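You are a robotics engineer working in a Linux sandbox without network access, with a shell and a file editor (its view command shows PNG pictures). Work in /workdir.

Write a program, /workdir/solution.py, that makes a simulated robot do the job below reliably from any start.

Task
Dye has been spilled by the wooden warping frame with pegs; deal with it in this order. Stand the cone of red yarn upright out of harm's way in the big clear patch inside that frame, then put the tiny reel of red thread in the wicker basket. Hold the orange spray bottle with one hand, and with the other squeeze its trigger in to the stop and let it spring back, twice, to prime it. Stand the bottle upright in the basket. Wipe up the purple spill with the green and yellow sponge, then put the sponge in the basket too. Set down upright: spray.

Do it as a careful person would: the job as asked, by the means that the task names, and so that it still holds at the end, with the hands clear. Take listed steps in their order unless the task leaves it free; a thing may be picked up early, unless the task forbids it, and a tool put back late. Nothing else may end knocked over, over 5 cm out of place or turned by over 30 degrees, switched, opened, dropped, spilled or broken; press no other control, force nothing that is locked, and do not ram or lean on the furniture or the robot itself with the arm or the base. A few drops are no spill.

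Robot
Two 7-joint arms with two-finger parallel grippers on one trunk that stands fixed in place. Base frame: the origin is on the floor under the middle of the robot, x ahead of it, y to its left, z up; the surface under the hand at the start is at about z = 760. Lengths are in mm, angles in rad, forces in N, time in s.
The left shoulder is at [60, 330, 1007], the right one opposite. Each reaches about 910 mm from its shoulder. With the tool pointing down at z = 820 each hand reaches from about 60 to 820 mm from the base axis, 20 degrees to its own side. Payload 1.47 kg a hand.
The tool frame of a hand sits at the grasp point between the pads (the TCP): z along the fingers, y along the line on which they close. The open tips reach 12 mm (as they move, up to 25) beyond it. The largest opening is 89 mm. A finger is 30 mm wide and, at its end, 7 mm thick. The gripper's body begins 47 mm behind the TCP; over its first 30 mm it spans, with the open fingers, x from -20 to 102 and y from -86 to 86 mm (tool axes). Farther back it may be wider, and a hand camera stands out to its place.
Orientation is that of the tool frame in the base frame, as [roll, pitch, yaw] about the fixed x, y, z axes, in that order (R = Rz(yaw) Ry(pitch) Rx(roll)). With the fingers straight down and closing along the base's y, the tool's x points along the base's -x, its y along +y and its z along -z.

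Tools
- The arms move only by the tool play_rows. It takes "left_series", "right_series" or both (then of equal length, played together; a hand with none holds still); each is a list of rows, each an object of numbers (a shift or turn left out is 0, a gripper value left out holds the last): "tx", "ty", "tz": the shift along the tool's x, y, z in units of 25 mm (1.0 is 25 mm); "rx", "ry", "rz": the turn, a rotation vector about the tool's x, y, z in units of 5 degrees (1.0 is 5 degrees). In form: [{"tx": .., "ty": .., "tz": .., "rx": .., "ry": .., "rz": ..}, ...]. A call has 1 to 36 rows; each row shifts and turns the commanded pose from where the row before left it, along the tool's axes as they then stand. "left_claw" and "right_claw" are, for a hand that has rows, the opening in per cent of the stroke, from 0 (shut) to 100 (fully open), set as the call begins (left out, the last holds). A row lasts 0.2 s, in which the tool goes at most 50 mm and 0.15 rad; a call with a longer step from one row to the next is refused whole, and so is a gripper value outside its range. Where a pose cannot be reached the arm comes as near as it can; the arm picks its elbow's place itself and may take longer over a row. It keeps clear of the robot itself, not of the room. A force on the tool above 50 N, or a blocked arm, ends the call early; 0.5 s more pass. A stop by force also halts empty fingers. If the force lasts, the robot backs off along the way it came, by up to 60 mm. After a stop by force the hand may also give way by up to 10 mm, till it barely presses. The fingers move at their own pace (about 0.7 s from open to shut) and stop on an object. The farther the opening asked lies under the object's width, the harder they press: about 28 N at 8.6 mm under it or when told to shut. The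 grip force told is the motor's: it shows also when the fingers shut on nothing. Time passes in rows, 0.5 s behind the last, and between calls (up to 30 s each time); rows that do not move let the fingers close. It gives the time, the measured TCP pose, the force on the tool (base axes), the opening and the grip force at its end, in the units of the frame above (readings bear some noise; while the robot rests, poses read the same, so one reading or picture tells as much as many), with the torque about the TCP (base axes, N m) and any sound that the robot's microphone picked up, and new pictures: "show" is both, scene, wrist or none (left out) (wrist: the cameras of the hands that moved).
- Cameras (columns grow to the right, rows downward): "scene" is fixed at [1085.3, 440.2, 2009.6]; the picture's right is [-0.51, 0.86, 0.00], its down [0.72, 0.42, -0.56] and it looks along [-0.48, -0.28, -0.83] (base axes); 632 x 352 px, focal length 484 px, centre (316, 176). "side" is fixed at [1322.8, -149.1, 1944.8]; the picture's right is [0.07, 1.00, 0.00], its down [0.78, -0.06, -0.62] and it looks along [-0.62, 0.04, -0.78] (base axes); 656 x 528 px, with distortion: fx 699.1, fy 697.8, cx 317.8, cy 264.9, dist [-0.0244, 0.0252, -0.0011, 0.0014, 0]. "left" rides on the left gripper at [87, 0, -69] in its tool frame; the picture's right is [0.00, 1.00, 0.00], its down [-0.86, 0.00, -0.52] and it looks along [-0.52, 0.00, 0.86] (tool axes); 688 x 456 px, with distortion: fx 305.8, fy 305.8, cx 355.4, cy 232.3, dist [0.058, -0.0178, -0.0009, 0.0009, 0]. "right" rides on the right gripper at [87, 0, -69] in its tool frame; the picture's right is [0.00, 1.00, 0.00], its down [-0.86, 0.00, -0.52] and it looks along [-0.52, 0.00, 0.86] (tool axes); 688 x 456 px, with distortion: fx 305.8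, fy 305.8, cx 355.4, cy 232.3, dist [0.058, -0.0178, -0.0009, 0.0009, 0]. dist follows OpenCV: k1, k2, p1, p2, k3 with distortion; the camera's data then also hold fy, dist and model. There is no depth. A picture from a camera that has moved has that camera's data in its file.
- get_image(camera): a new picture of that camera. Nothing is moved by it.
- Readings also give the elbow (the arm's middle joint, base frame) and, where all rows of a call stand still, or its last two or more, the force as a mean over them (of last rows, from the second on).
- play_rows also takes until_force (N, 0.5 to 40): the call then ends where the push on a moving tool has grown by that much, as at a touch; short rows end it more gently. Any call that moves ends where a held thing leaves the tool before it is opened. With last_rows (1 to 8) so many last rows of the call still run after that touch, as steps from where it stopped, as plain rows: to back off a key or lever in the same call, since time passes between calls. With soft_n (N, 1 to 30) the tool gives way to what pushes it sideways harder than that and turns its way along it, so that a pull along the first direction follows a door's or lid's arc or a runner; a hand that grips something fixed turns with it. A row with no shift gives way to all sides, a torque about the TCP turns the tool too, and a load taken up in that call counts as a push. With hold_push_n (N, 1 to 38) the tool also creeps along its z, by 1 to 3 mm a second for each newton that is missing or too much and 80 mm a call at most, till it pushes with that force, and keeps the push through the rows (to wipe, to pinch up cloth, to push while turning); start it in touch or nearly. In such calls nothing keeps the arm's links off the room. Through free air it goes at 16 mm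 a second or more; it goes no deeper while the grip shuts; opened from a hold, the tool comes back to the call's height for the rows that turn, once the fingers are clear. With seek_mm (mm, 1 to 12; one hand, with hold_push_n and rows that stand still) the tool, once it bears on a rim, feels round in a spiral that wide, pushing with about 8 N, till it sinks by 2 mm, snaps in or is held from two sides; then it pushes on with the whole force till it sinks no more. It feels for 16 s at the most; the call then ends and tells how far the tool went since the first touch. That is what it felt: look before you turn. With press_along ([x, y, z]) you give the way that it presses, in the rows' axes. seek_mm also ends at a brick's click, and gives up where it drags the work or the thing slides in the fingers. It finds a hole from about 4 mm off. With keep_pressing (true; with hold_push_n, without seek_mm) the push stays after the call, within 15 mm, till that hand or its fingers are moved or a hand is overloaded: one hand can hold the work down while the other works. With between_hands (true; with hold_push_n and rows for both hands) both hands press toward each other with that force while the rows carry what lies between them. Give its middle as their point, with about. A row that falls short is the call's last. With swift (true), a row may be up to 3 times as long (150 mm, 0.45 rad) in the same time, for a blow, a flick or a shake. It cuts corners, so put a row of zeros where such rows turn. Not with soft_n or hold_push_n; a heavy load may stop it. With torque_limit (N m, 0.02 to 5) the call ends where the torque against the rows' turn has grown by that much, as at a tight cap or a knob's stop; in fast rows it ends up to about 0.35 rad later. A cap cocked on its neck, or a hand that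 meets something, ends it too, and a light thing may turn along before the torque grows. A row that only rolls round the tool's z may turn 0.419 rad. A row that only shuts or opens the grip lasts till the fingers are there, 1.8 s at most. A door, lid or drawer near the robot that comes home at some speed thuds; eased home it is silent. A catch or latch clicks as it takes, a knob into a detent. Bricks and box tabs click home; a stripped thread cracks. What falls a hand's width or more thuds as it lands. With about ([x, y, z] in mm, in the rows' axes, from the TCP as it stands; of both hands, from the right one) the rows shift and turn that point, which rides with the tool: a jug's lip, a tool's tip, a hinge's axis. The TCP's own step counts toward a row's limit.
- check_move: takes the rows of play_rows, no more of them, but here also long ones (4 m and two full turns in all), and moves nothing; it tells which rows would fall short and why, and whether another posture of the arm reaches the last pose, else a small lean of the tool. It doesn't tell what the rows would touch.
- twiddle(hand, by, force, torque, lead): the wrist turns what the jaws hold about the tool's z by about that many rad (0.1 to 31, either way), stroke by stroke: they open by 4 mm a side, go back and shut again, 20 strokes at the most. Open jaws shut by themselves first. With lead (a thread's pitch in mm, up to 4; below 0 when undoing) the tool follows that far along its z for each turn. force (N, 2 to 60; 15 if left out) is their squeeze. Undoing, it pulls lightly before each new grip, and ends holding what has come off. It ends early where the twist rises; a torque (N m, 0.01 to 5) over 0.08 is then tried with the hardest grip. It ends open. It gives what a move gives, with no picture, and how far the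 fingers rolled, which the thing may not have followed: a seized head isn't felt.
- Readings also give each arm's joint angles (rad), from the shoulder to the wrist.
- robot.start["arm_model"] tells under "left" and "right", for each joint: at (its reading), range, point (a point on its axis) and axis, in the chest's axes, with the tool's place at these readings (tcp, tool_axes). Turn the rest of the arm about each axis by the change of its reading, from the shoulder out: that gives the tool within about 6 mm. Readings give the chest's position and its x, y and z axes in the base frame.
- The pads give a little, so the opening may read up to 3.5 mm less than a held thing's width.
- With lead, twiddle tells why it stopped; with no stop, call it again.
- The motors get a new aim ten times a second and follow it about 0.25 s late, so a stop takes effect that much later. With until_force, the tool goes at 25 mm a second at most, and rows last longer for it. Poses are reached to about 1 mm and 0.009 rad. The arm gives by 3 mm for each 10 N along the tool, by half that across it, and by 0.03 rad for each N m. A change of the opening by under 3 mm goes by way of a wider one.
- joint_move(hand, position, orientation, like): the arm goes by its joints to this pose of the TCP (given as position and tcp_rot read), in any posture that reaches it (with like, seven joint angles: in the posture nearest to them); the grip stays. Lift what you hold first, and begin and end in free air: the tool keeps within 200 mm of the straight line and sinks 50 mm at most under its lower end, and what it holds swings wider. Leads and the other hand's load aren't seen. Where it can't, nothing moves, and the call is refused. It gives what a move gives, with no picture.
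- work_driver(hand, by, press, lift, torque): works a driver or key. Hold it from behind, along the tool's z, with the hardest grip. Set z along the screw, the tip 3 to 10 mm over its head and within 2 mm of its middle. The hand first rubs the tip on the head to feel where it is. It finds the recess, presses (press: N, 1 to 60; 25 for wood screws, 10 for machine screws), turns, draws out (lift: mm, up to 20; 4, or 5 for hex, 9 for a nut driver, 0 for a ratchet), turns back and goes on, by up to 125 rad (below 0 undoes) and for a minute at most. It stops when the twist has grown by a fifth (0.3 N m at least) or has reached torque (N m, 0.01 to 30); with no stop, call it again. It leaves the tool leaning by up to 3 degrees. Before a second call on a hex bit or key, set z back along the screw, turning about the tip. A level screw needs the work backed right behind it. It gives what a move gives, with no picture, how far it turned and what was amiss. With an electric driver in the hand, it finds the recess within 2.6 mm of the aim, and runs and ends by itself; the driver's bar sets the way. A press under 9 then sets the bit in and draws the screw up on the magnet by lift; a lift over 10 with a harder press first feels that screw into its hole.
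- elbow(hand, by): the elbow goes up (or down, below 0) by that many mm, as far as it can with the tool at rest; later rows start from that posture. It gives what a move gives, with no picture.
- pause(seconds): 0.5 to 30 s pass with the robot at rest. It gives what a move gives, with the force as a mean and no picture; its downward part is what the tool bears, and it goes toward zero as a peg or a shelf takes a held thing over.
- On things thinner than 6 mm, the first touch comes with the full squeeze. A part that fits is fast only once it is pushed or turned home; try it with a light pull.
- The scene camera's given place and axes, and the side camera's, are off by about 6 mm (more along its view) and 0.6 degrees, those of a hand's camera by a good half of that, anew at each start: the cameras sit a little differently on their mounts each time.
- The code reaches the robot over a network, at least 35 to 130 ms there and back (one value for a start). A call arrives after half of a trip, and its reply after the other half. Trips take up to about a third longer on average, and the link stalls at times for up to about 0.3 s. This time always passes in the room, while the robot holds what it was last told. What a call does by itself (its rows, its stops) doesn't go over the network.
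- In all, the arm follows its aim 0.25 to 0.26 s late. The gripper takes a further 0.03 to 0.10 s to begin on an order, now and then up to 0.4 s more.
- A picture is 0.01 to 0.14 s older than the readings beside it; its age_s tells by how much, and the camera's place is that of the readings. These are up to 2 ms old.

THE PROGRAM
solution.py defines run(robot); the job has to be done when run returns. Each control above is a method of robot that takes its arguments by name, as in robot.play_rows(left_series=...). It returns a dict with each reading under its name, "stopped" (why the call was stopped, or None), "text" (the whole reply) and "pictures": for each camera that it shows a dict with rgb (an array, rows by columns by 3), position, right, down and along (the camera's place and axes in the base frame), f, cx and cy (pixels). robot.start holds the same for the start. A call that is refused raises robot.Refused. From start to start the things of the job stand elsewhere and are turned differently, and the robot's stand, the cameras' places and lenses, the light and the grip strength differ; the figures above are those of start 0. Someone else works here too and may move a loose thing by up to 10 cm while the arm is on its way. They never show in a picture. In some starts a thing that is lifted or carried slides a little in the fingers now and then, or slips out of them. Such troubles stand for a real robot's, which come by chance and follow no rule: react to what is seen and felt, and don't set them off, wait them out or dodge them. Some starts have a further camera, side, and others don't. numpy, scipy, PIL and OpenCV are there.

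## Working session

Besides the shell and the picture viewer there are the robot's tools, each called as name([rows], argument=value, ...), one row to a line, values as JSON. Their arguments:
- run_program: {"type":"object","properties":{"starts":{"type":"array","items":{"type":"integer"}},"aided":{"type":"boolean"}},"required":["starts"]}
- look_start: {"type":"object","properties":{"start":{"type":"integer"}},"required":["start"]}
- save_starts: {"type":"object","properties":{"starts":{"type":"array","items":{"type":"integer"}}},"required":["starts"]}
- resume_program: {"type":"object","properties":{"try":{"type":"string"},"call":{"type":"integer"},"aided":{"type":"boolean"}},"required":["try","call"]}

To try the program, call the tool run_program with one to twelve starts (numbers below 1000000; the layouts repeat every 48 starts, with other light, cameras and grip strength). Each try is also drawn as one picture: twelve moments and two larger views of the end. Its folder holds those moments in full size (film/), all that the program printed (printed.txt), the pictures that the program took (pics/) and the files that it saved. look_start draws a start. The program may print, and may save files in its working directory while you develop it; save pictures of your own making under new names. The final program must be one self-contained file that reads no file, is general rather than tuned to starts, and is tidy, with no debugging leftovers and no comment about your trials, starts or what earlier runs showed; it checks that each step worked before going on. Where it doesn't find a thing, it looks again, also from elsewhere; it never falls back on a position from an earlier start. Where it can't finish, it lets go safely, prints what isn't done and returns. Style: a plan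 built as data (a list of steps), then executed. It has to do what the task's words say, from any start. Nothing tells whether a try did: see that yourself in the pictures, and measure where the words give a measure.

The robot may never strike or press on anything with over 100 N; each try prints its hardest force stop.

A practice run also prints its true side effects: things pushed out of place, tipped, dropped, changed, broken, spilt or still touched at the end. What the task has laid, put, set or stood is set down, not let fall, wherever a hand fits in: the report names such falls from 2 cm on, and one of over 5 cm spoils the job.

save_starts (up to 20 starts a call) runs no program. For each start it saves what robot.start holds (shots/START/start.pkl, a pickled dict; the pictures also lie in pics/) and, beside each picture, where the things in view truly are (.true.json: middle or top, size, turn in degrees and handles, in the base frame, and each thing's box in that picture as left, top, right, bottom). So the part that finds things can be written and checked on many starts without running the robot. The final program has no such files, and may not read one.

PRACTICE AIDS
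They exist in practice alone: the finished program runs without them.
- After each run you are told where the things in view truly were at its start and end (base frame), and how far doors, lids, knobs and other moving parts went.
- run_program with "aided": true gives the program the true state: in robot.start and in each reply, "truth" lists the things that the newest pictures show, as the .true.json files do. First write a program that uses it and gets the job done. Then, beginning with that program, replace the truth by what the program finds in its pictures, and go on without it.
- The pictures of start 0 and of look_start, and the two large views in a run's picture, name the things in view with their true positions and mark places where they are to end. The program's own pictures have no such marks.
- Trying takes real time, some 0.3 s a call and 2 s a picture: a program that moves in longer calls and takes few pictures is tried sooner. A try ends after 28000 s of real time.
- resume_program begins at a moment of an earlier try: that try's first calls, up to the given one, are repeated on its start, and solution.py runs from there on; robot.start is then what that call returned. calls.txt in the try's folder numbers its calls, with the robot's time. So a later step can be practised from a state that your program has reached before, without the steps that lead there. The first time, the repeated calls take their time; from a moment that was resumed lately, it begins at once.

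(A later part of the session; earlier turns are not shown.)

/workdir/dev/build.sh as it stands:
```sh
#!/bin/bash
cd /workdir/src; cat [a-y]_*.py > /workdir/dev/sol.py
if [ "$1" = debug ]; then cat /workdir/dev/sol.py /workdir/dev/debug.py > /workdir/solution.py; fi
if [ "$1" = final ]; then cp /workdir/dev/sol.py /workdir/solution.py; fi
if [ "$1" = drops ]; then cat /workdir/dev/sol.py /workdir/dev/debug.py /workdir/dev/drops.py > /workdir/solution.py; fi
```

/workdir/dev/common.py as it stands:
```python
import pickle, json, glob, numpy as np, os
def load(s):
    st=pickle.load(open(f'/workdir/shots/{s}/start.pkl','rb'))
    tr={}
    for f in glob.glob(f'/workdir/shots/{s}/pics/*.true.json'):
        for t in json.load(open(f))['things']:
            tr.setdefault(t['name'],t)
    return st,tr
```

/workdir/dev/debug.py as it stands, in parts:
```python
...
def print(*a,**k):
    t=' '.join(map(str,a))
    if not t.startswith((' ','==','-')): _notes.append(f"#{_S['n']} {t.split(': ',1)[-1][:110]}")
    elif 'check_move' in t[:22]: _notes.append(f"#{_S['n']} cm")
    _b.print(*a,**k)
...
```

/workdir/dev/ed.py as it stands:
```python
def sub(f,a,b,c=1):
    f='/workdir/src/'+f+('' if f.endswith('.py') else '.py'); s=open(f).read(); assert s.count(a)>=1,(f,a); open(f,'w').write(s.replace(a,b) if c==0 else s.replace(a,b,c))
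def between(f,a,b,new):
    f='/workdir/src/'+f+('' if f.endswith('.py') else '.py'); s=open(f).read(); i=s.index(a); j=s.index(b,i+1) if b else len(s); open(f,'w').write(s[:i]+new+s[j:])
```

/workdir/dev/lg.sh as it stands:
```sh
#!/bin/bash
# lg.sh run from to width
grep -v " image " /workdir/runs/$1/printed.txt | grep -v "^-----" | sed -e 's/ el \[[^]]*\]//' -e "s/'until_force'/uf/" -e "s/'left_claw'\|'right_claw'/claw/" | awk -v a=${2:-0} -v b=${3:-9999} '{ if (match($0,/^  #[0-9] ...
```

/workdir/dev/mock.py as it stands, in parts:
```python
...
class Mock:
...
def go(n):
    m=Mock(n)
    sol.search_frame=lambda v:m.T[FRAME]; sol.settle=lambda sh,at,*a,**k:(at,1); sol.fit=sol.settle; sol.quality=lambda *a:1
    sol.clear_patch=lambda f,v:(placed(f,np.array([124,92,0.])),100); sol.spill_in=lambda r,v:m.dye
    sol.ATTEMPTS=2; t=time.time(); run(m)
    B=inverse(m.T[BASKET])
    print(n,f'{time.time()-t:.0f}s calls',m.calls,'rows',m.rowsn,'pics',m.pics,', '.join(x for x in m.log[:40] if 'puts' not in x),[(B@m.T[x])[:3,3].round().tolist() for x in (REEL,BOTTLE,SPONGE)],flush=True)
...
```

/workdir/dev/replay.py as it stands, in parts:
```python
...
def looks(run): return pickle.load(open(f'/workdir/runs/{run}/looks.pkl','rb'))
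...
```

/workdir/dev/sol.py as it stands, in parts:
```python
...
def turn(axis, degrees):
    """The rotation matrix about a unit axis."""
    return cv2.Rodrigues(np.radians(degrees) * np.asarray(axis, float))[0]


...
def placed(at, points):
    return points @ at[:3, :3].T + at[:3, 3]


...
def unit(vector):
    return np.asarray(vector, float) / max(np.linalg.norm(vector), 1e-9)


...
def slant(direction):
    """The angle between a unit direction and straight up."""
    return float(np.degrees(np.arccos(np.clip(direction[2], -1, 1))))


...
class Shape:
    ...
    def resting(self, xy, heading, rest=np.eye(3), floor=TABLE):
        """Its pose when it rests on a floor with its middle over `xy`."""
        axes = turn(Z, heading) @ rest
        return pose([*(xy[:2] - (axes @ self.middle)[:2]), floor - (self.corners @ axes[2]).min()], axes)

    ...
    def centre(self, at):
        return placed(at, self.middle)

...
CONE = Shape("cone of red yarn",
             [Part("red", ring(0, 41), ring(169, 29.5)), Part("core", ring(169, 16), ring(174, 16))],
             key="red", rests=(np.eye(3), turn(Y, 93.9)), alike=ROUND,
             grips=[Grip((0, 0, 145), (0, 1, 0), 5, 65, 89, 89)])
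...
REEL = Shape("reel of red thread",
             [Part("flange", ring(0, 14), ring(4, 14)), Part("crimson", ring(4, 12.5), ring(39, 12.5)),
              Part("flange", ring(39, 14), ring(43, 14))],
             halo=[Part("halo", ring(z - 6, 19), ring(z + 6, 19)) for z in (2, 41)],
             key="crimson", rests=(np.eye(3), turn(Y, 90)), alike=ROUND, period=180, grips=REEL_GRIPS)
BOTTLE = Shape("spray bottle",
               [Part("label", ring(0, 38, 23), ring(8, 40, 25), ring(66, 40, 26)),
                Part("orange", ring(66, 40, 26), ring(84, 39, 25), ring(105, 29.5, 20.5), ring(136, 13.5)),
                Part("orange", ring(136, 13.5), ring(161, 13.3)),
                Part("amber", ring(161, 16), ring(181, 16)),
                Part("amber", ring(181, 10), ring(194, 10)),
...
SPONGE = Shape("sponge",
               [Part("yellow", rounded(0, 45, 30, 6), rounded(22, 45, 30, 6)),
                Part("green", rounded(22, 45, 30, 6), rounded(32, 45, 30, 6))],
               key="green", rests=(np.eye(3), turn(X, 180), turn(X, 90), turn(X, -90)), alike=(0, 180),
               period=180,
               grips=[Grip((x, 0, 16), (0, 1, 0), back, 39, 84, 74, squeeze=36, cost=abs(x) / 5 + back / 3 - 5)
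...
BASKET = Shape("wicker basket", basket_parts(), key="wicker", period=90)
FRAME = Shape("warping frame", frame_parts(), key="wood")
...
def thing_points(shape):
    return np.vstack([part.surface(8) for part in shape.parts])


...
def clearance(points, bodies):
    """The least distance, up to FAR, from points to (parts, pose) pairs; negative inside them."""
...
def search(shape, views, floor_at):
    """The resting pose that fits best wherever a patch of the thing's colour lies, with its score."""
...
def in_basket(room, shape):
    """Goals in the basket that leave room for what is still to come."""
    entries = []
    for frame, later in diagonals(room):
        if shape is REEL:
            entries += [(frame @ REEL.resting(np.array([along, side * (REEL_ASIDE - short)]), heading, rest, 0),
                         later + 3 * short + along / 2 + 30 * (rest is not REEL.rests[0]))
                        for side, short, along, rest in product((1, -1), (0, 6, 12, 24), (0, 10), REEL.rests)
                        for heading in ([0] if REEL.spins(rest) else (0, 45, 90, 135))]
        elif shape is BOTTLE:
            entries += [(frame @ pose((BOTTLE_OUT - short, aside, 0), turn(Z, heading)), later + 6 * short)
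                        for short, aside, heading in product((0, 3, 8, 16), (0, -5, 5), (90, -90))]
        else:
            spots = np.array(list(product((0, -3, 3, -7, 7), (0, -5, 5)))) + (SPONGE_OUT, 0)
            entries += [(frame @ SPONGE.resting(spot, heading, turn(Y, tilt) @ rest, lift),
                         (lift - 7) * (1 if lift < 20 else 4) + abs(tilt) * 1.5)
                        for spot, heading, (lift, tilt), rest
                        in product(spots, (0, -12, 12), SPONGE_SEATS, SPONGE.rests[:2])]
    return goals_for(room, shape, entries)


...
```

View /workdir/dev/r.png

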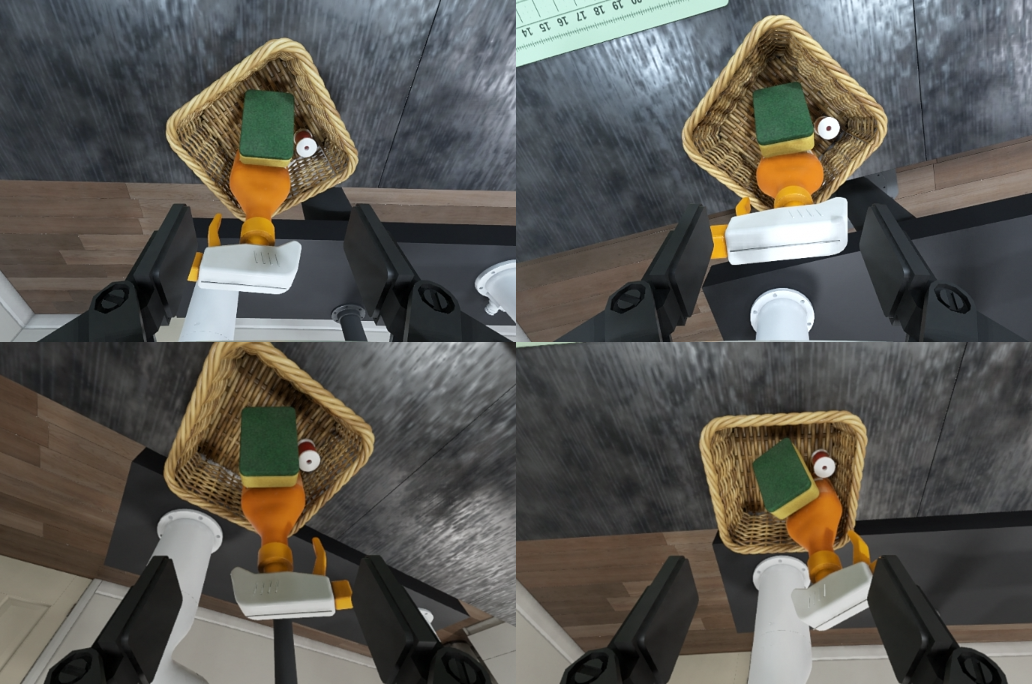

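```bash
cd /workdir/dev; ./lg.sh 027_start132 143 157 230; echo; ./lg.sh 027_start134 146 160 230; echo; python3 - <<'E'
import pickle,glob,numpy as np
for r in sorted(glob.glob('/workdir/runs/02[347]_*')):
    try: L=pickle.load(open(r+'/looks.pkl','rb'))
    except Exception as e: continue
    t=L[-1]['truth']
    if 'sponge' not in t: continue
    s=np.array(t['sponge']['centre']); b=np.array(t['wicker basket']['centre']); o=np.array(t['stain remover spray']['centre'])
    d=(o-b)[:2]; n=np.linalg.norm(d); d/=n
    print(r[-11:], 'z',s[2],'bottle out %.0f'%n,'sponge out %.0f'%((s-b)[:2]@d),'aside %.0f'%(np.cross(np.r_[d,0],s-b)[2]), 'diag err %.0f'%((np.degrees(np.arctan2(d[1],d[0]))-t['wicker basket']['yaw'])%90-45))
E
```

```text
 #143 t=290 l 11r at [495,-76,962] tilt 15 w 37.8 g 5 F [0.2,0.5,0.7] [move <travel] 
 refit d[2,-1,-10] a0
 look ('left',) 0.1s: sponge*[490,-71,927] sl5 e[4,-3,1] HOLD CHANGED 
 look ('right',) 0.1s: basket[413,230,804] e[-3,-4,0] a-0; sponge*[490,-71,927] sl5 e[4,-3,1] 
 done cpu 8s dye 0 patch [795,95,760]
== put the sponge in the basket
 #147 t=297 l 20r at [450,233,1072] tilt 2 w 37.8 g 5 F [0.0,-0.8,1.2] [move <travel] 
 look ('left',) 0.1s: basket[413,230,804] e[-3,-4,0] a-0; sponge*[436,233,1039] sl8 e[5,0,-1]; reel[403,172,790] e[-2,-4,0] 
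 #150 t=300 l 4r at [450,233,1072] tilt 2 w 37.8 g 5 F [0.6,0.5,-0.6] [move <travel] 
 #151 t=308 l 36r {uf: 4.0} at [450,233,894] tilt 2 w 37.8 g 4 F [0.1,0.2,0.9] [move <lower] 
 #152 t=310 l 10r {uf: 4.0} at [451,233,845] tilt 2 w 37.2 g 4 F [0.4,0.3,0.1] [move <lower] 
 #153 t=313 l 22r {uf: 3.0} at [450,231,829] tilt 2 w 37.4 g 4 F [0.1,-0.8,2.5] [move <lower] TOUCH11
 #154 t=315 l 2r {claw: 88.8} at [449,232,828] tilt 2 w 78.3 g 0 F [-0.3,-0.7,-0.8] [fingers <let_go] 
 #155 t=317 l 7r at [449,231,883] tilt 2 w 78.3 g 0 F [-1.0,-0.5,0.0] [move <leave] 
 #157 t=320 l 13r {uf: 8.0} at [450,232,822] tilt 2 w 78.3 g 0 F [0.3,0.6,-0.5] [move <leave] 

 #151 t=314 l 22r at [340,319,1071] tilt 8 w 37.3 g 5 F [0.0,0.6,-0.1] [move <travel] 
 look ('left',) 0.1s: basket[316,303,804] e[4,-5,0] a0; sponge*[336,317,1037] sl8 e[5,3,0]; reel[336,250,790] e[5,-3,0] 
 #154 t=317 l 4r at [340,319,1071] tilt 8 w 37.3 g 5 F [0.4,0.4,-0.3] [move <travel] 
 #155 t=325 l 36r {uf: 4.0} at [340,319,896] tilt 8 w 37.3 g 5 F [0.5,1.3,0.4] [move <lower] 
 #156 t=328 l 10r {uf: 4.0} at [340,319,848] tilt 8 w 36.7 g 3 F [-0.2,0.3,1.6] [move <lower] 
 #157 t=330 l 22r {uf: 3.0} at [341,319,838] tilt 8 w 36.7 g 4 F [0.4,0.7,3.9] [move <lower] TOUCH8
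 #158 t=331 l 2r {claw: 94.4} at [340,320,838] tilt 8 w 84.0 g 0 F [0.5,-0.2,-0.1] [fingers <let_go] 
 #159 t=333 l 7r at [340,319,893] tilt 8 w 84.0 g 0 F [0.0,0.4,0.2] [move <leave] 

023_start25 z 784.0 bottle out 50 sponge out -25 aside 0 diag err 11
023_start35 z 784.0 bottle out 49 sponge out -27 aside -7 diag err -9
023_start37 z 784.0 bottle out 47 sponge out -29 aside 1 diag err 3
023_start38 z 784.0 bottle out 50 sponge out -26 aside 2 diag err 8
023_start41 z 784.0 bottle out 52 sponge out -27 aside -4 diag err -9
023_start42 z 784.0 bottle out 52 sponge out -28 aside 7 diag err 13
023_start43 z 784.0 bottle out 45 sponge out -29 aside -5 diag err -9
023_start44 z 784.0 bottle out 53 sponge out -26 aside -2 diag err -9
023_start45 z 784.0 bottle out 51 sponge out -26 aside -3 diag err -14
023_start46 z 784.0 bottle out 50 sponge out -26 aside 1 diag err 7
023_start47 z 784.0 bottle out 51 sponge out -24 aside 8 diag err 14
024_start26 z 784.0 bottle out 54 sponge out -24 aside -5 diag err -10
024_start47 z 784.0 bottle out 50 sponge out -25 aside -4 diag err -15
024_start48 z 784.0 bottle out 49 sponge out -25 aside 5 diag err 12
024_start49 z 801.0 bottle out 52 sponge out -23 aside -13 diag err -10
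024_start50 z 784.0 bottle out 52 sponge out -29 aside 7 diag err 9
024_start51 z 784.0 bottle out 54 sponge out -26 aside 6 diag err 10
024_start52 z 786.0 bottle out 48 sponge out -27 aside -7 diag err -9
024_start53 z 784.0 bottle out 51 sponge out -26 aside 8 diag err 13
024_start54 z 784.0 bottle out 48 sponge out -27 aside 10 diag err 19
024_start55 z 784.0 bottle out 54 sponge out -20 aside -10 diag err -8
024_start56 z 784.0 bottle out 51 sponge out -25 aside 6 diag err 9
024_start57 z 784.0 bottle out 53 sponge out -21 aside -9 diag err -9
27_start128 z 784.0 bottle out 49 sponge out -27 aside 4 diag err 7
27_start132 z 813.0 bottle out 50 sponge out -17 aside -2 diag err -6
27_start133 z 784.0 bottle out 51 sponge out -21 aside 12 diag err 15
27_start134 z 816.0 bottle out 53 sponge out -8 aside 8 diag err 9
27_start135 z 784.0 bottle out 52 sponge out -23 aside 8 diag err 9
27_start136 z 784.0 bottle out 52 sponge out -25 aside -4 diag err -6
27_start137 z 784.0 bottle out 51 sponge out -28 aside 7 diag err 15
27_start138 z 784.0 bottle out 50 sponge out -25 aside -9 diag err -15
27_start139 z 784.0 bottle out 50 sponge out -26 aside -1 diag err -7
27_start140 z 784.0 bottle out 53 sponge out -21 aside 1 diag err -9
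27_start141 z 784.0 bottle out 51 sponge out -24 aside 6 diag err 11
27_start142 z 784.0 bottle out 51 sponge out -26 aside 1 diag err 9
```

```bash
cd /workdir/dev; cat > q30.py <<'E'
import pickle,glob,re,sys,numpy as np
from sol import *
for r in sorted(glob.glob('/workdir/runs/'+sys.argv[1])):
    try: L=pickle.load(open(r+'/looks.pkl','rb'))
    except Exception as e: continue
    lines=[l for l in open(r+'/printed.txt') if l.startswith('     look')]
    if len(lines)!=len(L): continue
    out=[]
    idx=[i for i,l in enumerate(lines) if 'sponge*' in l]
    if not idx: continue
    for i in (idx[0],idx[-1]):
        m=re.search(r'sponge\*\[[^]]*\]( sl\d+)? e\[([^]]*)\]',lines[i])
        arm=[a for a in L[i]['arms'] if a[3]][0]
        e=np.array(eval(m.group(2)),float)
        out.append((np.round(arm[0][:3,:3].T@e).astype(int).tolist(),m.group(1), 'CH' if 'CHANGED' in lines[i] else ''))
    t=L[-1]['truth']; b=np.array(t['wicker basket']['centre']); s=np.array(t['sponge']['centre'])
    tb=L[i]['truth']; eb=L[i+1]['before']['wicker basket'][:3,3]-np.array(tb['wicker basket']['centre'])
    o=np.array(tb['stain remover spray']['centre']); eo=BOTTLE.centre(L[i+1]['before']['spray bottle'])-o
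    d=unit((s-o)*(1,1,0)); x=arm[0][:3,0]
    print(r[-7:],'z',s[2],out,'cam out %.1f'%(x@d),'basket e out %.0f bottle e out %.0f'%(eb@d,eo@d),'grip',arm[3][1])
E
python3 q30.py '02[347]_*'
```

```text
start25 z 784.0 [([6, 0, -3], ' sl15', 'CH'), ([5, 0, -5], ' sl8', '')] cam out 1.0 basket e out 6 bottle e out -0 grip 3
start35 z 784.0 [([4, 0, 4], ' sl5', 'CH'), ([4, 0, -2], None, 'CH')] cam out 1.0 basket e out 5 bottle e out 2 grip 5
start37 z 784.0 [([0, -1, -2], ' sl15', 'CH'), ([1, 0, -2], ' sl20', '')] cam out 0.9 basket e out 2 bottle e out 3 grip 5
start38 z 784.0 [([1, 1, 4], ' sl15', 'CH'), ([1, 0, 4], ' sl8', '')] cam out 1.0 basket e out 4 bottle e out 2 grip 3
start41 z 784.0 [([3, 0, 5], ' sl5', 'CH'), ([1, -1, 5], ' sl20', '')] cam out 1.0 basket e out 0 bottle e out 0 grip 5
start42 z 784.0 [([6, 0, -9], ' sl15', ''), ([6, 1, -9], None, '')] cam out 1.0 basket e out 9 bottle e out -2 grip 3
start43 z 784.0 [([5, 0, 7], ' sl15', 'CH'), ([4, 0, 9], ' sl8', '')] cam out 1.0 basket e out 5 bottle e out 1 grip 3
start44 z 784.0 [([2, 0, -8], ' sl5', ''), ([2, 0, -7], ' sl20', '')] cam out 1.0 basket e out 3 bottle e out 2 grip 5
start45 z 784.0 [([2, 1, -7], ' sl5', ''), ([3, -1, 2], ' sl8', 'CH')] cam out 1.0 basket e out 2 bottle e out 1 grip 3
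start46 z 784.0 [([-3, 1, -6], ' sl15', ''), ([-4, 0, -6], ' sl8', '')] cam out 1.0 basket e out -3 bottle e out 6 grip 3
start47 z 784.0 [([6, 1, -10], ' sl5', ''), ([6, 0, -9], ' sl20', '')] cam out 1.0 basket e out 5 bottle e out 1 grip 5
start26 z 784.0 [([-2, 0, 3], ' sl15', 'CH'), ([-2, 1, 3], ' sl8', '')] cam out 1.0 basket e out -5 bottle e out -3 grip 3
start47 z 784.0 [([6, 1, -10], ' sl5', ''), ([5, 1, -10], ' sl20', '')] cam out 1.0 basket e out 5 bottle e out 0 grip 5
start48 z 784.0 [([2, 0, 3], ' sl5', 'CH'), ([2, 0, 3], ' sl20', '')] cam out 1.0 basket e out 3 bottle e out -1 grip 3
start49 z 801.0 [([0, 0, -11], ' sl25', ''), ([1, -1, 2], ' sl8', 'CH')] cam out 1.0 basket e out -1 bottle e out 1 grip 3
start50 z 784.0 [([-1, 1, -11], ' sl5', ''), ([-1, 1, -10], ' sl20', '')] cam out 1.0 basket e out 2 bottle e out -2 grip 5
start51 z 784.0 [([-2, 0, -10], ' sl5', ''), ([-2, 0, -9], ' sl20', '')] cam out 1.0 basket e out -4 bottle e out -2 grip 5
start52 z 786.0 [([1, -1, 4], ' sl15', 'CH'), ([1, -1, 4], ' sl8', '')] cam out 1.0 basket e out 2 bottle e out 1 grip 3
start53 z 784.0 [([3, 0, 4], ' sl15', 'CH'), ([3, 0, 5], ' sl8', '')] cam out 1.0 basket e out 4 bottle e out 3 grip 3
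start54 z 784.0 [([5, 0, -6], ' sl5', ''), ([6, 0, -7], ' sl20', '')] cam out 1.0 basket e out 5 bottle e out -4 grip 0
start55 z 784.0 [([4, -1, -8], ' sl5', ''), ([4, -1, -8], ' sl20', '')] cam out 1.0 basket e out 5 bottle e out -2 grip 5
start56 z 784.0 [([1, -1, 3], ' sl5', 'CH'), ([0, -1, 6], ' sl8', 'CH')] cam out 1.0 basket e out 1 bottle e out -0 grip 3
start57 z 784.0 [([-2, -1, -10], ' sl5', ''), ([0, 0, -1], ' sl8', 'CH')] cam out 1.0 basket e out 2 bottle e out 1 grip 3
tart128 z 784.0 [([1, 0, -7], ' sl5', ''), ([3, 0, 3], ' sl20', 'CH')] cam out 1.0 basket e out 2 bottle e out 1 grip 3
tart132 z 813.0 [([5, -1, 0], ' sl5', 'CH'), ([5, 0, 1], ' sl8', '')] cam out 1.0 basket e out -2 bottle e out -2 grip 1
tart133 z 784.0 [([-4, -1, 2], ' sl15', 'CH'), ([7, 0, -1], ' sl8', 'CH')] cam out 1.0 basket e out 4 bottle e out -5 grip 3
tart134 z 816.0 [([5, 1, -1], ' sl15', 'CH'), ([6, 0, -1], ' sl8', '')] cam out 1.0 basket e out -0 bottle e out -0 grip 3
tart135 z 784.0 [([-1, 0, 4], ' sl15', 'CH'), ([-1, 0, 4], ' sl8', '')] cam out 1.0 basket e out -1 bottle e out 1 grip 3
tart136 z 784.0 [([3, 1, -9], ' sl5', ''), ([3, 0, -10], ' sl20', '')] cam out 1.0 basket e out -0 bottle e out -1 grip 5
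tart137 z 784.0 [([2, 0, 4], ' sl5', 'CH'), ([2, 0, 3], ' sl20', '')] cam out 1.0 basket e out 2 bottle e out 0 grip 5
tart138 z 784.0 [([5, 1, -1], ' sl15', 'CH'), ([4, -1, -1], ' sl8', '')] cam out 1.0 basket e out -0 bottle e out -1 grip 3
tart139 z 784.0 [([2, 1, 1], ' sl15', 'CH'), ([2, 0, 0], ' sl20', '')] cam out 0.9 basket e out 2 bottle e out 1 grip 5
tart140 z 784.0 [([1, 0, 2], ' sl15', 'CH'), ([1, 1, 2], ' sl8', '')] cam out 1.0 basket e out -2 bottle e out -5 grip 3
tart141 z 784.0 [([4, -1, 7], ' sl5', 'CH'), ([4, 0, 7], ' sl20', '')] cam out 1.0 basket e out 3 bottle e out -1 grip 5
tart142 z 784.0 [([-1, 0, -1], ' sl15', 'CH'), ([0, 0, -1], ' sl8', '')] cam out 1.0 basket e out 2 bottle e out 0 grip 3
```

```bash
cd /workdir/dev; cat > e2.py <<'E'
from ed import *
sub('i_steps','''                         (lift - 7) * (1 if lift < 20 else 4) + abs(tilt) * 1.5)
''','''                         (lift - 7) * (1 if lift < 20 else 4) + abs(tilt) * 1.5 + 2.5 * (spot[0] - spots[:, 0].min()))
''')
E
PYTHONPATH=. python3 e2.py; bash build.sh; tail -22 mock.py
```

```text
                shape,rel=s.held[h]; s.T[shape]=s.at[h]@rel
                under=s.room.floor_at(shape.centre(s.T[shape]))-shape.heights(s.T[shape]).min()
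                if until_force and under>0:
                    s.at[h]=shifted(s.at[h],under*Z); s.T[shape]=s.at[h]@rel
                    return s.reply('stopped: as was asked')
                if hold_push_n: s.dye=s.dye[:0]
        return s.reply()
def look(room,*cams,pictures=None):
    m=room.robot; m.room=room; m.pics+=len(cams); room.seen=set()
    for shape in LOOSE:
        if not room.holder(shape): room.at[shape]=m.T[shape]; room.range[shape]=300; room.seen.add(shape)
    return [type("V",(),{"near":True})()]
Room.look=look; Room.align_scene=lambda *a:None; Room.view=lambda *a:None; Room.unhidden=lambda *a:[]
def go(n):
    m=Mock(n)
    sol.search_frame=lambda v:m.T[FRAME]; sol.settle=lambda sh,at,*a,**k:(at,1); sol.fit=sol.settle; sol.quality=lambda *a:1
    sol.clear_patch=lambda f,v:(placed(f,np.array([124,92,0.])),100); sol.spill_in=lambda r,v:m.dye
    sol.ATTEMPTS=2; t=time.time(); run(m)
    B=inverse(m.T[BASKET])
    print(n,f'{time.time()-t:.0f}s calls',m.calls,'rows',m.rowsn,'pics',m.pics,', '.join(x for x in m.log[:40] if 'puts' not in x),[(B@m.T[x])[:3,3].round().tolist() for x in (REEL,BOTTLE,SPONGE)],flush=True)
if __name__=='__main__':
    for n in range(int(sys.argv[1]),int(sys.argv[2])): go(n)
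```

```bash
cd /workdir/dev; sed -i "s/for x in (REEL,BOTTLE,SPONGE)\],flush=True)/for x in (REEL,BOTTLE,SPONGE)],'gap',round(clearance(placed(m.T[SPONGE],thing_points(SPONGE)),[(BOTTLE.obstacles,m.T[BOTTLE])])),round(clearance(placed(m.T[SPONGE],thing_points(SPONGE)),[(BASKET.obstacles,m.T[BASKET])])),flush=True)/" mock.py; (python3 mock.py 0 16 > m0.txt 2>&1 & python3 mock.py 16 32 > m1.txt 2>&1; wait); cat m0.txt m1.txt | grep -v "job is done" | sed -E 's/^([0-9]+).*\[([^]]*)\]\] gap/\1 [\2]/' | tr '\n' ';'
```

```text
0 [17.0, 17.0, 23.0] 9 2;1 [21.0, -21.0, 8.0] 11 1;2 [17.0, 17.0, 23.0] 9 2;3 [-15.0, 15.0, 33.0] 5 5;4 [-17.0, 17.0, 23.0] 9 2;5 [-17.0, -17.0, 23.0] 9 2;6 [-21.0, 21.0, 8.0] 11 1;7 [17.0, 12.0, 33.0] 2 1;8 [17.0, 17.0, 23.0] 9 2;9 [-21.0, 21.0, 7.0] 11 1;10 [-17.0, -17.0, 23.0] 9 2;11 [21.0, 21.0, 8.0] 11 1;12 [-17.0, 17.0, 23.0] 9 2;13 [17.0, 17.0, 23.0] 9 2;14 [-17.0, -17.0, 23.0] 9 2;15 [17.0, -17.0, 23.0] 9 2;16 [17.0, 17.0, 23.0] 9 2;17 [-21.0, 21.0, 8.0] 11 1;18 [17.0, 17.0, 23.0] 9 2;19 [18.0, -18.0, 8.0] 7 3;20 [-21.0, -21.0, 8.0] 11 1;21 [-17.0, -17.0, 23.0] 9 2;22 [21.0, -21.0, 8.0] 11 1;23 [-17.0, 17.0, 23.0] 9 2;24 [17.0, 17.0, 23.0] 9 2;25 [-21.0, -21.0, 8.0] 11 1;26 [-17.0, -17.0, 23.0] 9 2;27 [17.0, 17.0, 23.0] 9 2;28 [17.0, 17.0, 23.0] 9 2;29 [17.0, 17.0, 23.0] 9 2;30 [-21.0, 21.0, 8.0] 11 1;31 [17.0, -17.0, 23.0] 9 2;
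```

```bash
cd /workdir/dev; sed -n 1,75p mock.py | cut -c1-220; nproc
```

```text
import sol, sys, time, warnings; warnings.simplefilter("ignore")
from sol import *
from ov import true_poses
from common import load
class Mock:
    class Refused(Exception): pass
    def __init__(s,n):
        st,tr=load(n); s.start=st; s.T=true_poses(tr); s.log=[]
        if BOTTLE not in s.T: s.T[BOTTLE]=BOTTLE.resting(np.array([259.,-203]),float(sys.argv[3]) if len(sys.argv)>3 else -50,BOTTLE.rests[1])
        if BOTTLE.leans(s.T[BOTTLE]):
            b=s.T[BOTTLE]; s.T[BOTTLE]=min((BOTTLE.resting(BOTTLE.centre(b),h,r) for h in range(360) for r in BOTTLE.rests),key=lambda a:angle(a,b))
        s.at={h:pose(st[h+'_position'],Rotation.from_euler('xyz',st[h+'_tcp_rot']).as_matrix()) for h in SIDES}
        s.w={h:89. for h in SIDES}; s.held={h:None for h in SIDES}; s.calls=0; s.rowsn=0; s.pics=0; s.mingap=99
        F=s.T[FRAME]; g=level_grid((-185,-115),(-110,-10),0).reshape(-1,3); s.dye=placed(F,g)
    def reply(s,stopped=None):
        r={'stopped':stopped,'text':'click'}
        for h in SIDES:
            r[h+'_position']=s.at[h][:3,3]; r[h+'_tcp_rot']=Rotation.from_matrix(s.at[h][:3,:3]).as_euler('xyz'); r[h+'_gripper_width']=s.w[h]
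            r[h+'_grasp_force']=20 if s.held[h] else 0; r[h+'_elbow']=[100,SIDES[h]*330,1300]; r[h+'_contact_force']=[0,0,0]; r[h+'_mean force']=[0,0,0]
        return r
    def check_move(s,**k): s.calls+=1; return {'text':'every row is in reach'}
    def pause(s,**k): return s.reply()
    def play_rows(s,until_force=None,hold_push_n=None,**k):
        s.calls+=1
        h='left' if 'left_series' in k else 'right'
        assert len(k[h+'_series'])<=36
        if h+'_claw' in k:
            w=k[h+'_claw']*.89
            if s.held[h] and w>s.w[h]+3: s.log.append(f'{h[0]} puts {s.held[h][0].name[:4]}'); s.held[h]=None
            if not s.held[h]:
                s.w[h]=w
                o='left' if h=='right' else 'right'
                if w<39:
                    if s.held[o]: s.w[h]=52
                    else:
                        for shape in (CONE,REEL,BOTTLE,SPONGE):
                            for hold in holds_of(shape):
                                for a in s.T[shape]@shape.alike@hold.tool:
                                    if distance(a,s.at[h])<2 and angle(a,s.at[h])<2 and not s.held[h]:
                                        s.held[h]=(shape,inverse(s.at[h])@s.T[shape]); s.w[h]=hold.grip.width
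                                        s.log.append(f'{h[0]} takes {shape.name[:4]}({slant(-s.at[h][:3,2]):.0f},{hold.grip.point[0]},{hold.grip.back})')
        for r in k[h+'_series']:
            s.rowsn+=1
            t=np.array([r.get(a,0) for a in('tx','ty','tz')])*25; rv=np.radians([r.get(a,0)*5 for a in('rx','ry','rz')])
            assert np.linalg.norm(t)<=50 and np.linalg.norm(rv)<=.15,(t,rv)
            s.at[h]=s.at[h]@pose(t,Rotation.from_rotvec(rv).as_matrix())
            arm=s.room.arms[h=='right']; tw=arm.twist(s.at[h]); 
            if not -12<tw<315 or arm.stretch(s.at[h])>645: s.log.append(f'!!{h} twist {tw:.0f} stretch {arm.stretch(s.at[h]):.0f} at {s.at[h][:3,3].round()}')
            if s.held[h]:
                shape,rel=s.held[h]; s.T[shape]=s.at[h]@rel
                under=s.room.floor_at(shape.centre(s.T[shape]))-shape.heights(s.T[shape]).min()
                if until_force and under>0:
                    s.at[h]=shifted(s.at[h],under*Z); s.T[shape]=s.at[h]@rel
                    return s.reply('stopped: as was asked')
                if hold_push_n: s.dye=s.dye[:0]
        return s.reply()
def look(room,*cams,pictures=None):
    m=room.robot; m.room=room; m.pics+=len(cams); room.seen=set()
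    for shape in LOOSE:
        if not room.holder(shape): room.at[shape]=m.T[shape]; room.range[shape]=300; room.seen.add(shape)
    return [type("V",(),{"near":True})()]
Room.look=look; Room.align_scene=lambda *a:None; Room.view=lambda *a:None; Room.unhidden=lambda *a:[]
def go(n):
    m=Mock(n)
    sol.search_frame=lambda v:m.T[FRAME]; sol.settle=lambda sh,at,*a,**k:(at,1); sol.fit=sol.settle; sol.quality=lambda *a:1
    sol.clear_patch=lambda f,v:(placed(f,np.array([124,92,0.])),100); sol.spill_in=lambda r,v:m.dye
    sol.ATTEMPTS=2; t=time.time(); run(m)
    B=inverse(m.T[BASKET])
    print(n,f'{time.time()-t:.0f}s calls',m.calls,'rows',m.rowsn,'pics',m.pics,', '.join(x for x in m.log[:40] if 'puts' not in x),[(B@m.T[x])[:3,3].round().tolist() for x in (REEL,BOTTLE,SPONGE)],'gap',round(clearance(p
if __name__=='__main__':
    for n in range(int(sys.argv[1]),int(sys.argv[2])): go(n)
2
```

```bash
cd /workdir/dev; cat > fuzz.py <<'E'
import sys
a,b=int(sys.argv[1]),int(sys.argv[2]); sys.argv=sys.argv[:1]
import mock
from mock import *
_init=Mock.__init__
def init(s,seed):
    rng=np.random.default_rng(seed); _init(s,seed%48)
    F=s.T[FRAME]; things=[CONE,BOTTLE,SPONGE,REEL,BASKET]; T0=dict(s.T)
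    for _ in range(2000):
        T=dict(T0); big=things[rng.integers(5)]
        for sh in things:
            if sh is BOTTLE and slant(T[sh][:3,2])>5: continue
            r=(100 if sh is big else 30)*np.sqrt(rng.random()); h=rng.random()*360
            T[sh]=sh.resting(sh.centre(T[sh])+r*turn(Z,h)@X,rng.random()*360)
        ok=all(clearance(placed(T[sh],thing_points(sh)),[(o.parts if 0 else tuple(o.parts),T[o]) for o in things+[FRAME] if o is not sh])>14 for sh in things)
        ok&=all(placed(T[sh],sh.corners)[:,0].min()>F[0,3]-400 for sh in things)
        ok&=all(np.linalg.norm(s.dye[:,:2]-sh.centre(T[sh])[:2],axis=1).min()>(30 if sh is not BASKET else 130) for sh in things)
        if ok: break
    s.T=T if ok else T0
    s.log.append(' '.join(f"{sh.name[:4]}{np.round(sh.centre(s.T[sh])[:2]).astype(int).tolist()}" for sh in things)+f' F{F[:2,3].round().tolist()}')
Mock.__init__=init
if __name__=='__main__':
    for n in range(a,b): go(n)
E
(timeout 570 python3 fuzz.py 1000 1030 > f0.txt 2>&1 & timeout 570 python3 fuzz.py 1030 1060 > f1.txt 2>&1; wait); cat f0.txt f1.txt | grep -c "job is done"; cat f0.txt f1.txt | grep -v "job is done" | grep -v -E '^[0-9]+ [0-9]+s' | sort | uniq -c; grep -h '!!' f0.txt f1.txt | cut -c1-300
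```

```text
60
```

```bash
cd /workdir/dev; bash build.sh debug; mkdir -p fz; cp sol.py mock.py fuzz.py ov.py common.py fz/; cd fz; nohup nice python3 fuzz.py 2000 2200 > f2.txt 2>&1 &
```

```text
(no output)
```

run_program(starts=[143,144,145,146,147,148,149,150,151,152,153,154], aided=true)

```text
start 143: the program ran to its end; ended at 372 s after 187 calls; force stops 0; side effects: none; picture: runs/028_start143/film.png
truly, at the start (base frame, mm): small yarn cone middle [481.0, 56.0, 847.0], turned -12.0 degrees; space inside the warping board top [750.0, 70.0, 760.0], turned -90.0 degrees; thread spool middle [293.0, -112.0, 781.0], turned 91.0 degrees; wicker basket middle [398.0, 224.0, 805.0], turned 85.0 degrees; stain remover spray middle [455.0, -363.0, 872.0], turned -14.0 degrees; stain remover spray trigger middle [425.0, -355.0, 940.0], turned to -0.0 degrees (shut 0.0, open 20.0); basket top [398.0, 224.0, 768.0], turned 85.0 degrees; sponge middle [376.0, -4.0, 776.0]; taut yarn hank middle [626.0, -50.0, 813.0], turned -90.0 degrees
truly, at the end (base frame, mm): small yarn cone middle [745.0, 52.0, 847.0], turned 3.0 degrees; space inside the warping board top [750.0, 70.0, 760.0], turned -90.0 degrees; thread spool middle [353.0, 185.0, 789.0], turned 5.0 degrees; wicker basket middle [398.0, 224.0, 805.0], turned 85.0 degrees; stain remover spray middle [358.0, 257.0, 880.0], turned 40.0 degrees; stain remover spray trigger middle [334.0, 237.0, 948.0], turned to -0.0 degrees (shut 0.0, open 20.0); basket top [398.0, 224.0, 768.0], turned 85.0 degrees; sponge middle [415.0, 203.0, 784.0]
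truly, parts that move: stain remover spray trigger turns from 0 (shut) to 20 (open) degrees: -0 at the start, -0 to 20 on the way, -0 at the end; yarn scale tare button slides from 0 (shut) to 2 (open) mm: -0 at the start, -0 to -0 on the way, -0 at the end
-----------------------------------------------------------------------------------------------------------------------------------------------------------------------------------------------------------------------------------------------------------------------------------------------------------------------------------------------------------------------------------------------------------------------------------------------------------------------------------------------------------------------------------------------------------------------------------------------------------------------------------------------------------------------------------------------------------------------------------------------------------------------------------------------------------------------------------------------------------------------------------------------------------------------------------------------------------------------------------------------------------------------------------------------------------------------------------------------------------------------------------------------------------------------------------------------------------------------------------------------------------------------------------------------------------------------------------------------------------------------------------------------------------------------------------------------------------------------------------------------------------------------------------------------------------------------------------------------------------------------------------------------------------------------------------------------------------------------------------------------------------------------------------------------------------------------------------------------------------------------------------------------------------------------------------------------------------------------------------------------------------------------------------------------------------------------------------------------------------------------------------------------------------------------------------------------------------------------------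------------------------------------------------------------------------------------------------------------------------------------------------------------------------------------------------------------------------------------------------------------------------------------------------------------------------------------------------
#187 The job is done.

start 144: the program ran to its end; ended at 370 s after 191 calls; force stops 0; side effects: none; picture: runs/028_start144/film.png
truly, at the start (base frame, mm): small yarn cone middle [491.0, 50.0, 847.0], turned -134.0 degrees; space inside the warping board top [750.0, 70.0, 760.0], turned -90.0 degrees; thread spool middle [454.0, -265.0, 781.0], turned 68.0 degrees; wicker basket middle [361.0, 256.0, 805.0], turned -43.0 degrees; stain remover spray middle [323.0, -446.0, 872.0], turned 180.0 degrees; stain remover spray trigger middle [354.0, -446.0, 940.0], turned to -0.0 degrees (shut 0.0, open 20.0); basket top [361.0, 256.0, 768.0], turned -43.0 degrees; sponge middle [329.0, 7.0, 776.0]; taut yarn hank middle [626.0, -50.0, 813.0], turned -90.0 degrees; yarn snippet middle [738.0, 55.0, 761.0]
truly, at the end (base frame, mm): small yarn cone middle [743.0, 58.0, 847.0], turned -117.0 degrees; space inside the warping board top [750.0, 70.0, 760.0], turned -90.0 degrees; thread spool middle [359.0, 202.0, 789.0], turned 48.0 degrees; wicker basket middle [361.0, 256.0, 805.0], turned -43.0 degrees; stain remover spray middle [314.0, 242.0, 880.0], turned 92.0 degrees; stain remover spray trigger middle [315.0, 212.0, 948.0], turned to -0.0 degrees (shut 0.0, open 20.0); basket top [361.0, 256.0, 768.0], turned -43.0 degrees; sponge middle [387.0, 251.0, 791.0]; yarn scale tare button middle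 [594.0, 705.0, 781.0], slid to -0.0 (shut 0.0, open 2.0)
truly, parts that move: stain remover spray trigger turns from 0 (shut) to 20 (open) degrees: -0 at the start, -0 to 20 on the way, -0 at the end; yarn scale tare button slides from 0 (shut) to 2 (open) mm: -0 at the start, -0 to -0 on the way, -0 at the end
-------------------------------------------------------------------------------------------------------------------------------------------------------------------------------------------------------------------------------------------------------------------------------------------------------------------------------------------------------------------------------------------------------------------------------------------------------------------------------------------------------------------------------------------------------------------------------------------------------------------------------------------------------------------------------------------------------------------------------------------------------------------------------------------------------------------------------------------------------------------------------------------------------------------------------------------------------------------------------------------------------------------------------------------------------------------------------------------------------------------------------------------------------------------------------------------------------------------------------------------------------------------------------------------------------------------------------------------------------------------------------------------------------------------------------------------------------------------------------------------------------------------------------------------------------------------------------------------------------------------------------------------------------------------------------------------------------------------------------------------------------------------------------------------------------------------------------------------------------------------------------------------------------------------------------------------------------------------------------------------------------------------------------------------------------------------------------------------------------------------------------------------------------------------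---------------------------------------------------------------------------------------------------------------------------------------------------------------------------------------------------------------------------------------------------------------------------------------------------------------------------------------------------------------
#80 the spray bottle slid in the fingers | #191 The job is done.

start 145: the program ran to its end; ended at 419 s after 214 calls; force stops 0; side effects: none; picture: runs/028_start145/film.png
truly, at the start (base frame, mm): small yarn cone middle [412.0, -28.0, 847.0], turned 103.0 degrees; space inside the warping board top [800.0, 120.0, 760.0], turned -90.0 degrees; thread spool middle [506.0, -148.0, 781.0], turned -147.0 degrees; wicker basket middle [436.0, 306.0, 805.0], turned 69.0 degrees; stain remover spray middle [397.0, -426.0, 872.0], turned -28.0 degrees; stain remover spray trigger middle [370.0, -412.0, 940.0], turned to -0.0 degrees (shut 0.0, open 20.0); basket top [436.0, 306.0, 768.0], turned 69.0 degrees; sponge middle [444.0, 130.0, 776.0]; taut yarn hank middle [676.0, 0.0, 813.0], turned -90.0 degrees
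truly, at the end (base frame, mm): small yarn cone middle [790.0, 103.0, 848.0], turned 132.0 degrees; space inside the warping board top [800.0, 120.0, 760.0], turned -90.0 degrees; thread spool middle [457.0, 251.0, 789.0], turned -166.0 degrees; wicker basket middle [435.0, 303.0, 805.0], turned 70.0 degrees; stain remover spray middle [387.0, 287.0, 880.0], turned -65.0 degrees; stain remover spray trigger middle [374.0, 315.0, 948.0], turned to -0.0 degrees (shut 0.0, open 20.0); basket top [435.0, 303.0, 768.0], turned 70.0 degrees; sponge middle [459.0, 313.0, 784.0]
truly, parts that move: stain remover spray trigger turns from 0 (shut) to 20 (open) degrees: -0 at the start, -0 to 20 on the way, -0 at the end
----------------------------------------------------------------------------------------------------------------------------------------------------------------------------------------------------------------------------------------------------------------------------------------------------------------------------------------------------------------------------------------------------------------------------------------------------------------------------------------------------------------------------------------------------------------------------------------------------------------------------------------------------------------------------------------------------------------------------------------------------------------------------------------------------------------------------------------------------------------------------------------------------------------------------------------------------------------------------------------------------------------------------------------------------------------------------------------------------------------------------------------------------------------------------------------------------------------------------------------------------------------------------------------------------------------------------------------------------------------------------------------------------------------------------------------------------------------------------------------------------------------------------------------------------------------------------------------------------------------------------------------------------------------------------------------------------------------------------------------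-------------------------------------------------------------------------------------------------------------------------------------------------------------------------------------------------------------------------------------------------------------------------------------------------------------------------------------------------------------------------------------------------------------------------------------------------------------------------------------------------------------------------------------------------------------------------------------------------------------------------------------------------------------------------------------------------------------------------------------------------------------------------------------------------------------------------------------
#214 The job is done.

start 146: the program ran to its end; ended at 382 s after 187 calls; force stops 0; side effects: none; picture: runs/028_start146/film.png
truly, at the start (base frame, mm): small yarn cone middle [481.0, 14.0, 847.0], turned 162.0 degrees; space inside the warping board top [800.0, 70.0, 760.0], turned -90.0 degrees; thread spool middle [561.0, -248.0, 781.0], turned -158.0 degrees; wicker basket middle [410.0, 232.0, 805.0], turned -100.0 degrees; stain remover spray middle [494.0, -426.0, 872.0], turned -10.0 degrees; stain remover spray trigger middle [463.0, -420.0, 940.0], turned to -0.0 degrees (shut 0.0, open 20.0); basket top [410.0, 232.0, 768.0], turned -100.0 degrees; sponge middle [381.0, -44.0, 776.0]
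truly, at the end (base frame, mm): small yarn cone middle [796.0, 50.0, 847.0], turned 177.0 degrees; space inside the warping board top [800.0, 70.0, 760.0], turned -90.0 degrees; thread spool middle [456.0, 266.0, 789.0], turned -130.0 degrees; wicker basket middle [410.0, 232.0, 805.0], turned -100.0 degrees; stain remover spray middle [375.0, 267.0, 880.0], turned 35.0 degrees; stain remover spray trigger middle [350.0, 249.0, 948.0], turned to -0.0 degrees (shut 0.0, open 20.0); basket top [410.0, 232.0, 768.0], turned -100.0 degrees; sponge middle [427.0, 211.0, 784.0]
truly, parts that move: stain remover spray trigger turns from 0 (shut) to 20 (open) degrees: -0 at the start, -0 to 20 on the way, -0 at the end
---------------------------------------------------------------------------------------------------------------------------------------------------------------------------------------------------------------------------------------------------------------------------------------------------------------------------------------------------------------------------------------------------------------------------------------------------------------------------------------------------------------------------------------------------------------------------------------------------------------------------------------------------------------------------------------------------------------------------------------------------------------------------------------------------------------------------------------------------------------------------------------------------------------------------------------------------------------------------------------------------------------------------------------------------------------------------------------------------------------------------------------------------------------------------------------------------------------------------------------------------------------------------------------------------------------------------------------------------------------------------------------------------------------------------------------------------------------------------------------------------------------------------------------------------------------------------------------------------------------------------------------------------------------------------------------------------------------------------------------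--------------------------------------------------------------------------------------------------------------------------------------------------------------------------------------------------------------------------------------------------------------------------------------------------------------------------------------------------------------------------------------------------------------------------------------------------------------------------------------------------------------------------------------------------------------------------------------------------------------------------------------------------------------------------------------------------------------------------------------------------------------------------------------------------------------------------------------
#187 The job is done.

start 147: the program ran to its end; ended at 385 s after 203 calls; force stops 0; side effects: none; picture: runs/028_start147/film.png
truly, at the start (base frame, mm): small yarn cone middle [554.0, 41.0, 847.0], turned -59.0 degrees; space inside the warping board top [800.0, 70.0, 760.0], turned -90.0 degrees; thread spool middle [393.0, 93.0, 781.0], turned 64.0 degrees; wicker basket middle [383.0, 254.0, 805.0], turned -180.0 degrees; stain remover spray middle [476.0, -368.0, 872.0], turned 63.0 degrees; stain remover spray trigger middle [462.0, -395.0, 940.0], turned to -0.0 degrees (shut 0.0, open 20.0); basket top [383.0, 254.0, 768.0], turned -180.0 degrees; sponge middle [411.0, -175.0, 776.0]; taut yarn hank middle [676.0, -50.0, 813.0], turned -90.0 degrees
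truly, at the end (base frame, mm): small yarn cone middle [802.0, 52.0, 847.0], turned -44.0 degrees; space inside the warping board top [800.0, 70.0, 760.0], turned -90.0 degrees; thread spool middle [360.0, 226.0, 782.0], turned 124.0 degrees; wicker basket middle [382.0, 254.0, 805.0], turned -180.0 degrees; stain remover spray middle [339.0, 285.0, 880.0], turned 46.0 degrees; stain remover spray trigger middle [318.0, 263.0, 948.0], turned to -0.0 degrees (shut 0.0, open 20.0); sponge middle [404.0, 246.0, 799.0]
truly, parts that move: stain remover spray trigger turns from 0 (shut) to 20 (open) degrees: -0 at the start, -0 to 20 on the way, -0 at the end
-------------------------------------------------------------------------------------------------------------------------------------------------------------------------------------------------------------------------------------------------------------------------------------------------------------------------------------------------------------------------------------------------------------------------------------------------------------------------------------------------------------------------------------------------------------------------------------------------------------------------------------------------------------------------------------------------------------------------------------------------------------------------------------------------------------------------------------------------------------------------------------------------------------------------------------------------------------------------------------------------------------------------------------------------------------------------------------------------------------------------------------------------------------------------------------------------------------------------------------------------------------------------------------------------------------------------------------------------------------------------------------------------------------------------------------------------------------------------------------------------------------------------------------------------------------------------------------------------------------------------------------------------------------------------------------------------------------------------------------------------------------------------------------------------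---------------------------------------------------------------------------------------------------------------------------------------------------------------------------------------------------------------------------------------------------------------------------------------------------------------------------------------------------------------------------------------------------------------------------------------------------------------------------------------------------------------------------------------------------------------------------------------------------------------------------------------------------------------
#57 the reel of red thread slipped out of the fingers | #100 the spray bottle touched something on its way | #203 The job is done.

start 148: the program ran to its end; ended at 408 s after 195 calls; force stops 0; side effects: none; picture: runs/028_start148/film.png
truly, at the start (base frame, mm): small yarn cone middle [439.0, 61.0, 847.0], turned -135.0 degrees; space inside the warping board top [750.0, 120.0, 760.0], turned -90.0 degrees; thread spool middle [291.0, -218.0, 781.0], turned -164.0 degrees; wicker basket middle [391.0, 274.0, 805.0], turned -143.0 degrees; stain remover spray middle [455.0, -392.0, 872.0], turned 30.0 degrees; stain remover spray trigger middle [428.0, -408.0, 940.0], turned to -0.0 degrees (shut 0.0, open 20.0); basket top [391.0, 274.0, 768.0], turned -143.0 degrees; sponge middle [303.0, -66.0, 776.0]; taut yarn hank middle [626.0, 0.0, 813.0], turned -90.0 degrees
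truly, at the end (base frame, mm): small yarn cone middle [732.0, 100.0, 847.0], turned -75.0 degrees; space inside the warping board top [750.0, 120.0, 760.0], turned -90.0 degrees; thread spool middle [382.0, 219.0, 789.0], turned 153.0 degrees; wicker basket middle [390.0, 275.0, 805.0], turned -143.0 degrees; stain remover spray middle [341.0, 292.0, 880.0], turned -98.0 degrees; stain remover spray trigger middle [345.0, 322.0, 948.0], turned to -0.0 degrees (shut 0.0, open 20.0); basket top [390.0, 275.0, 768.0], turned -143.0 degrees; sponge middle [418.0, 271.0, 784.0]
truly, parts that move: stain remover spray trigger turns from 0 (shut) to 20 (open) degrees: -0 at the start, -0 to 20 on the way, -0 at the end
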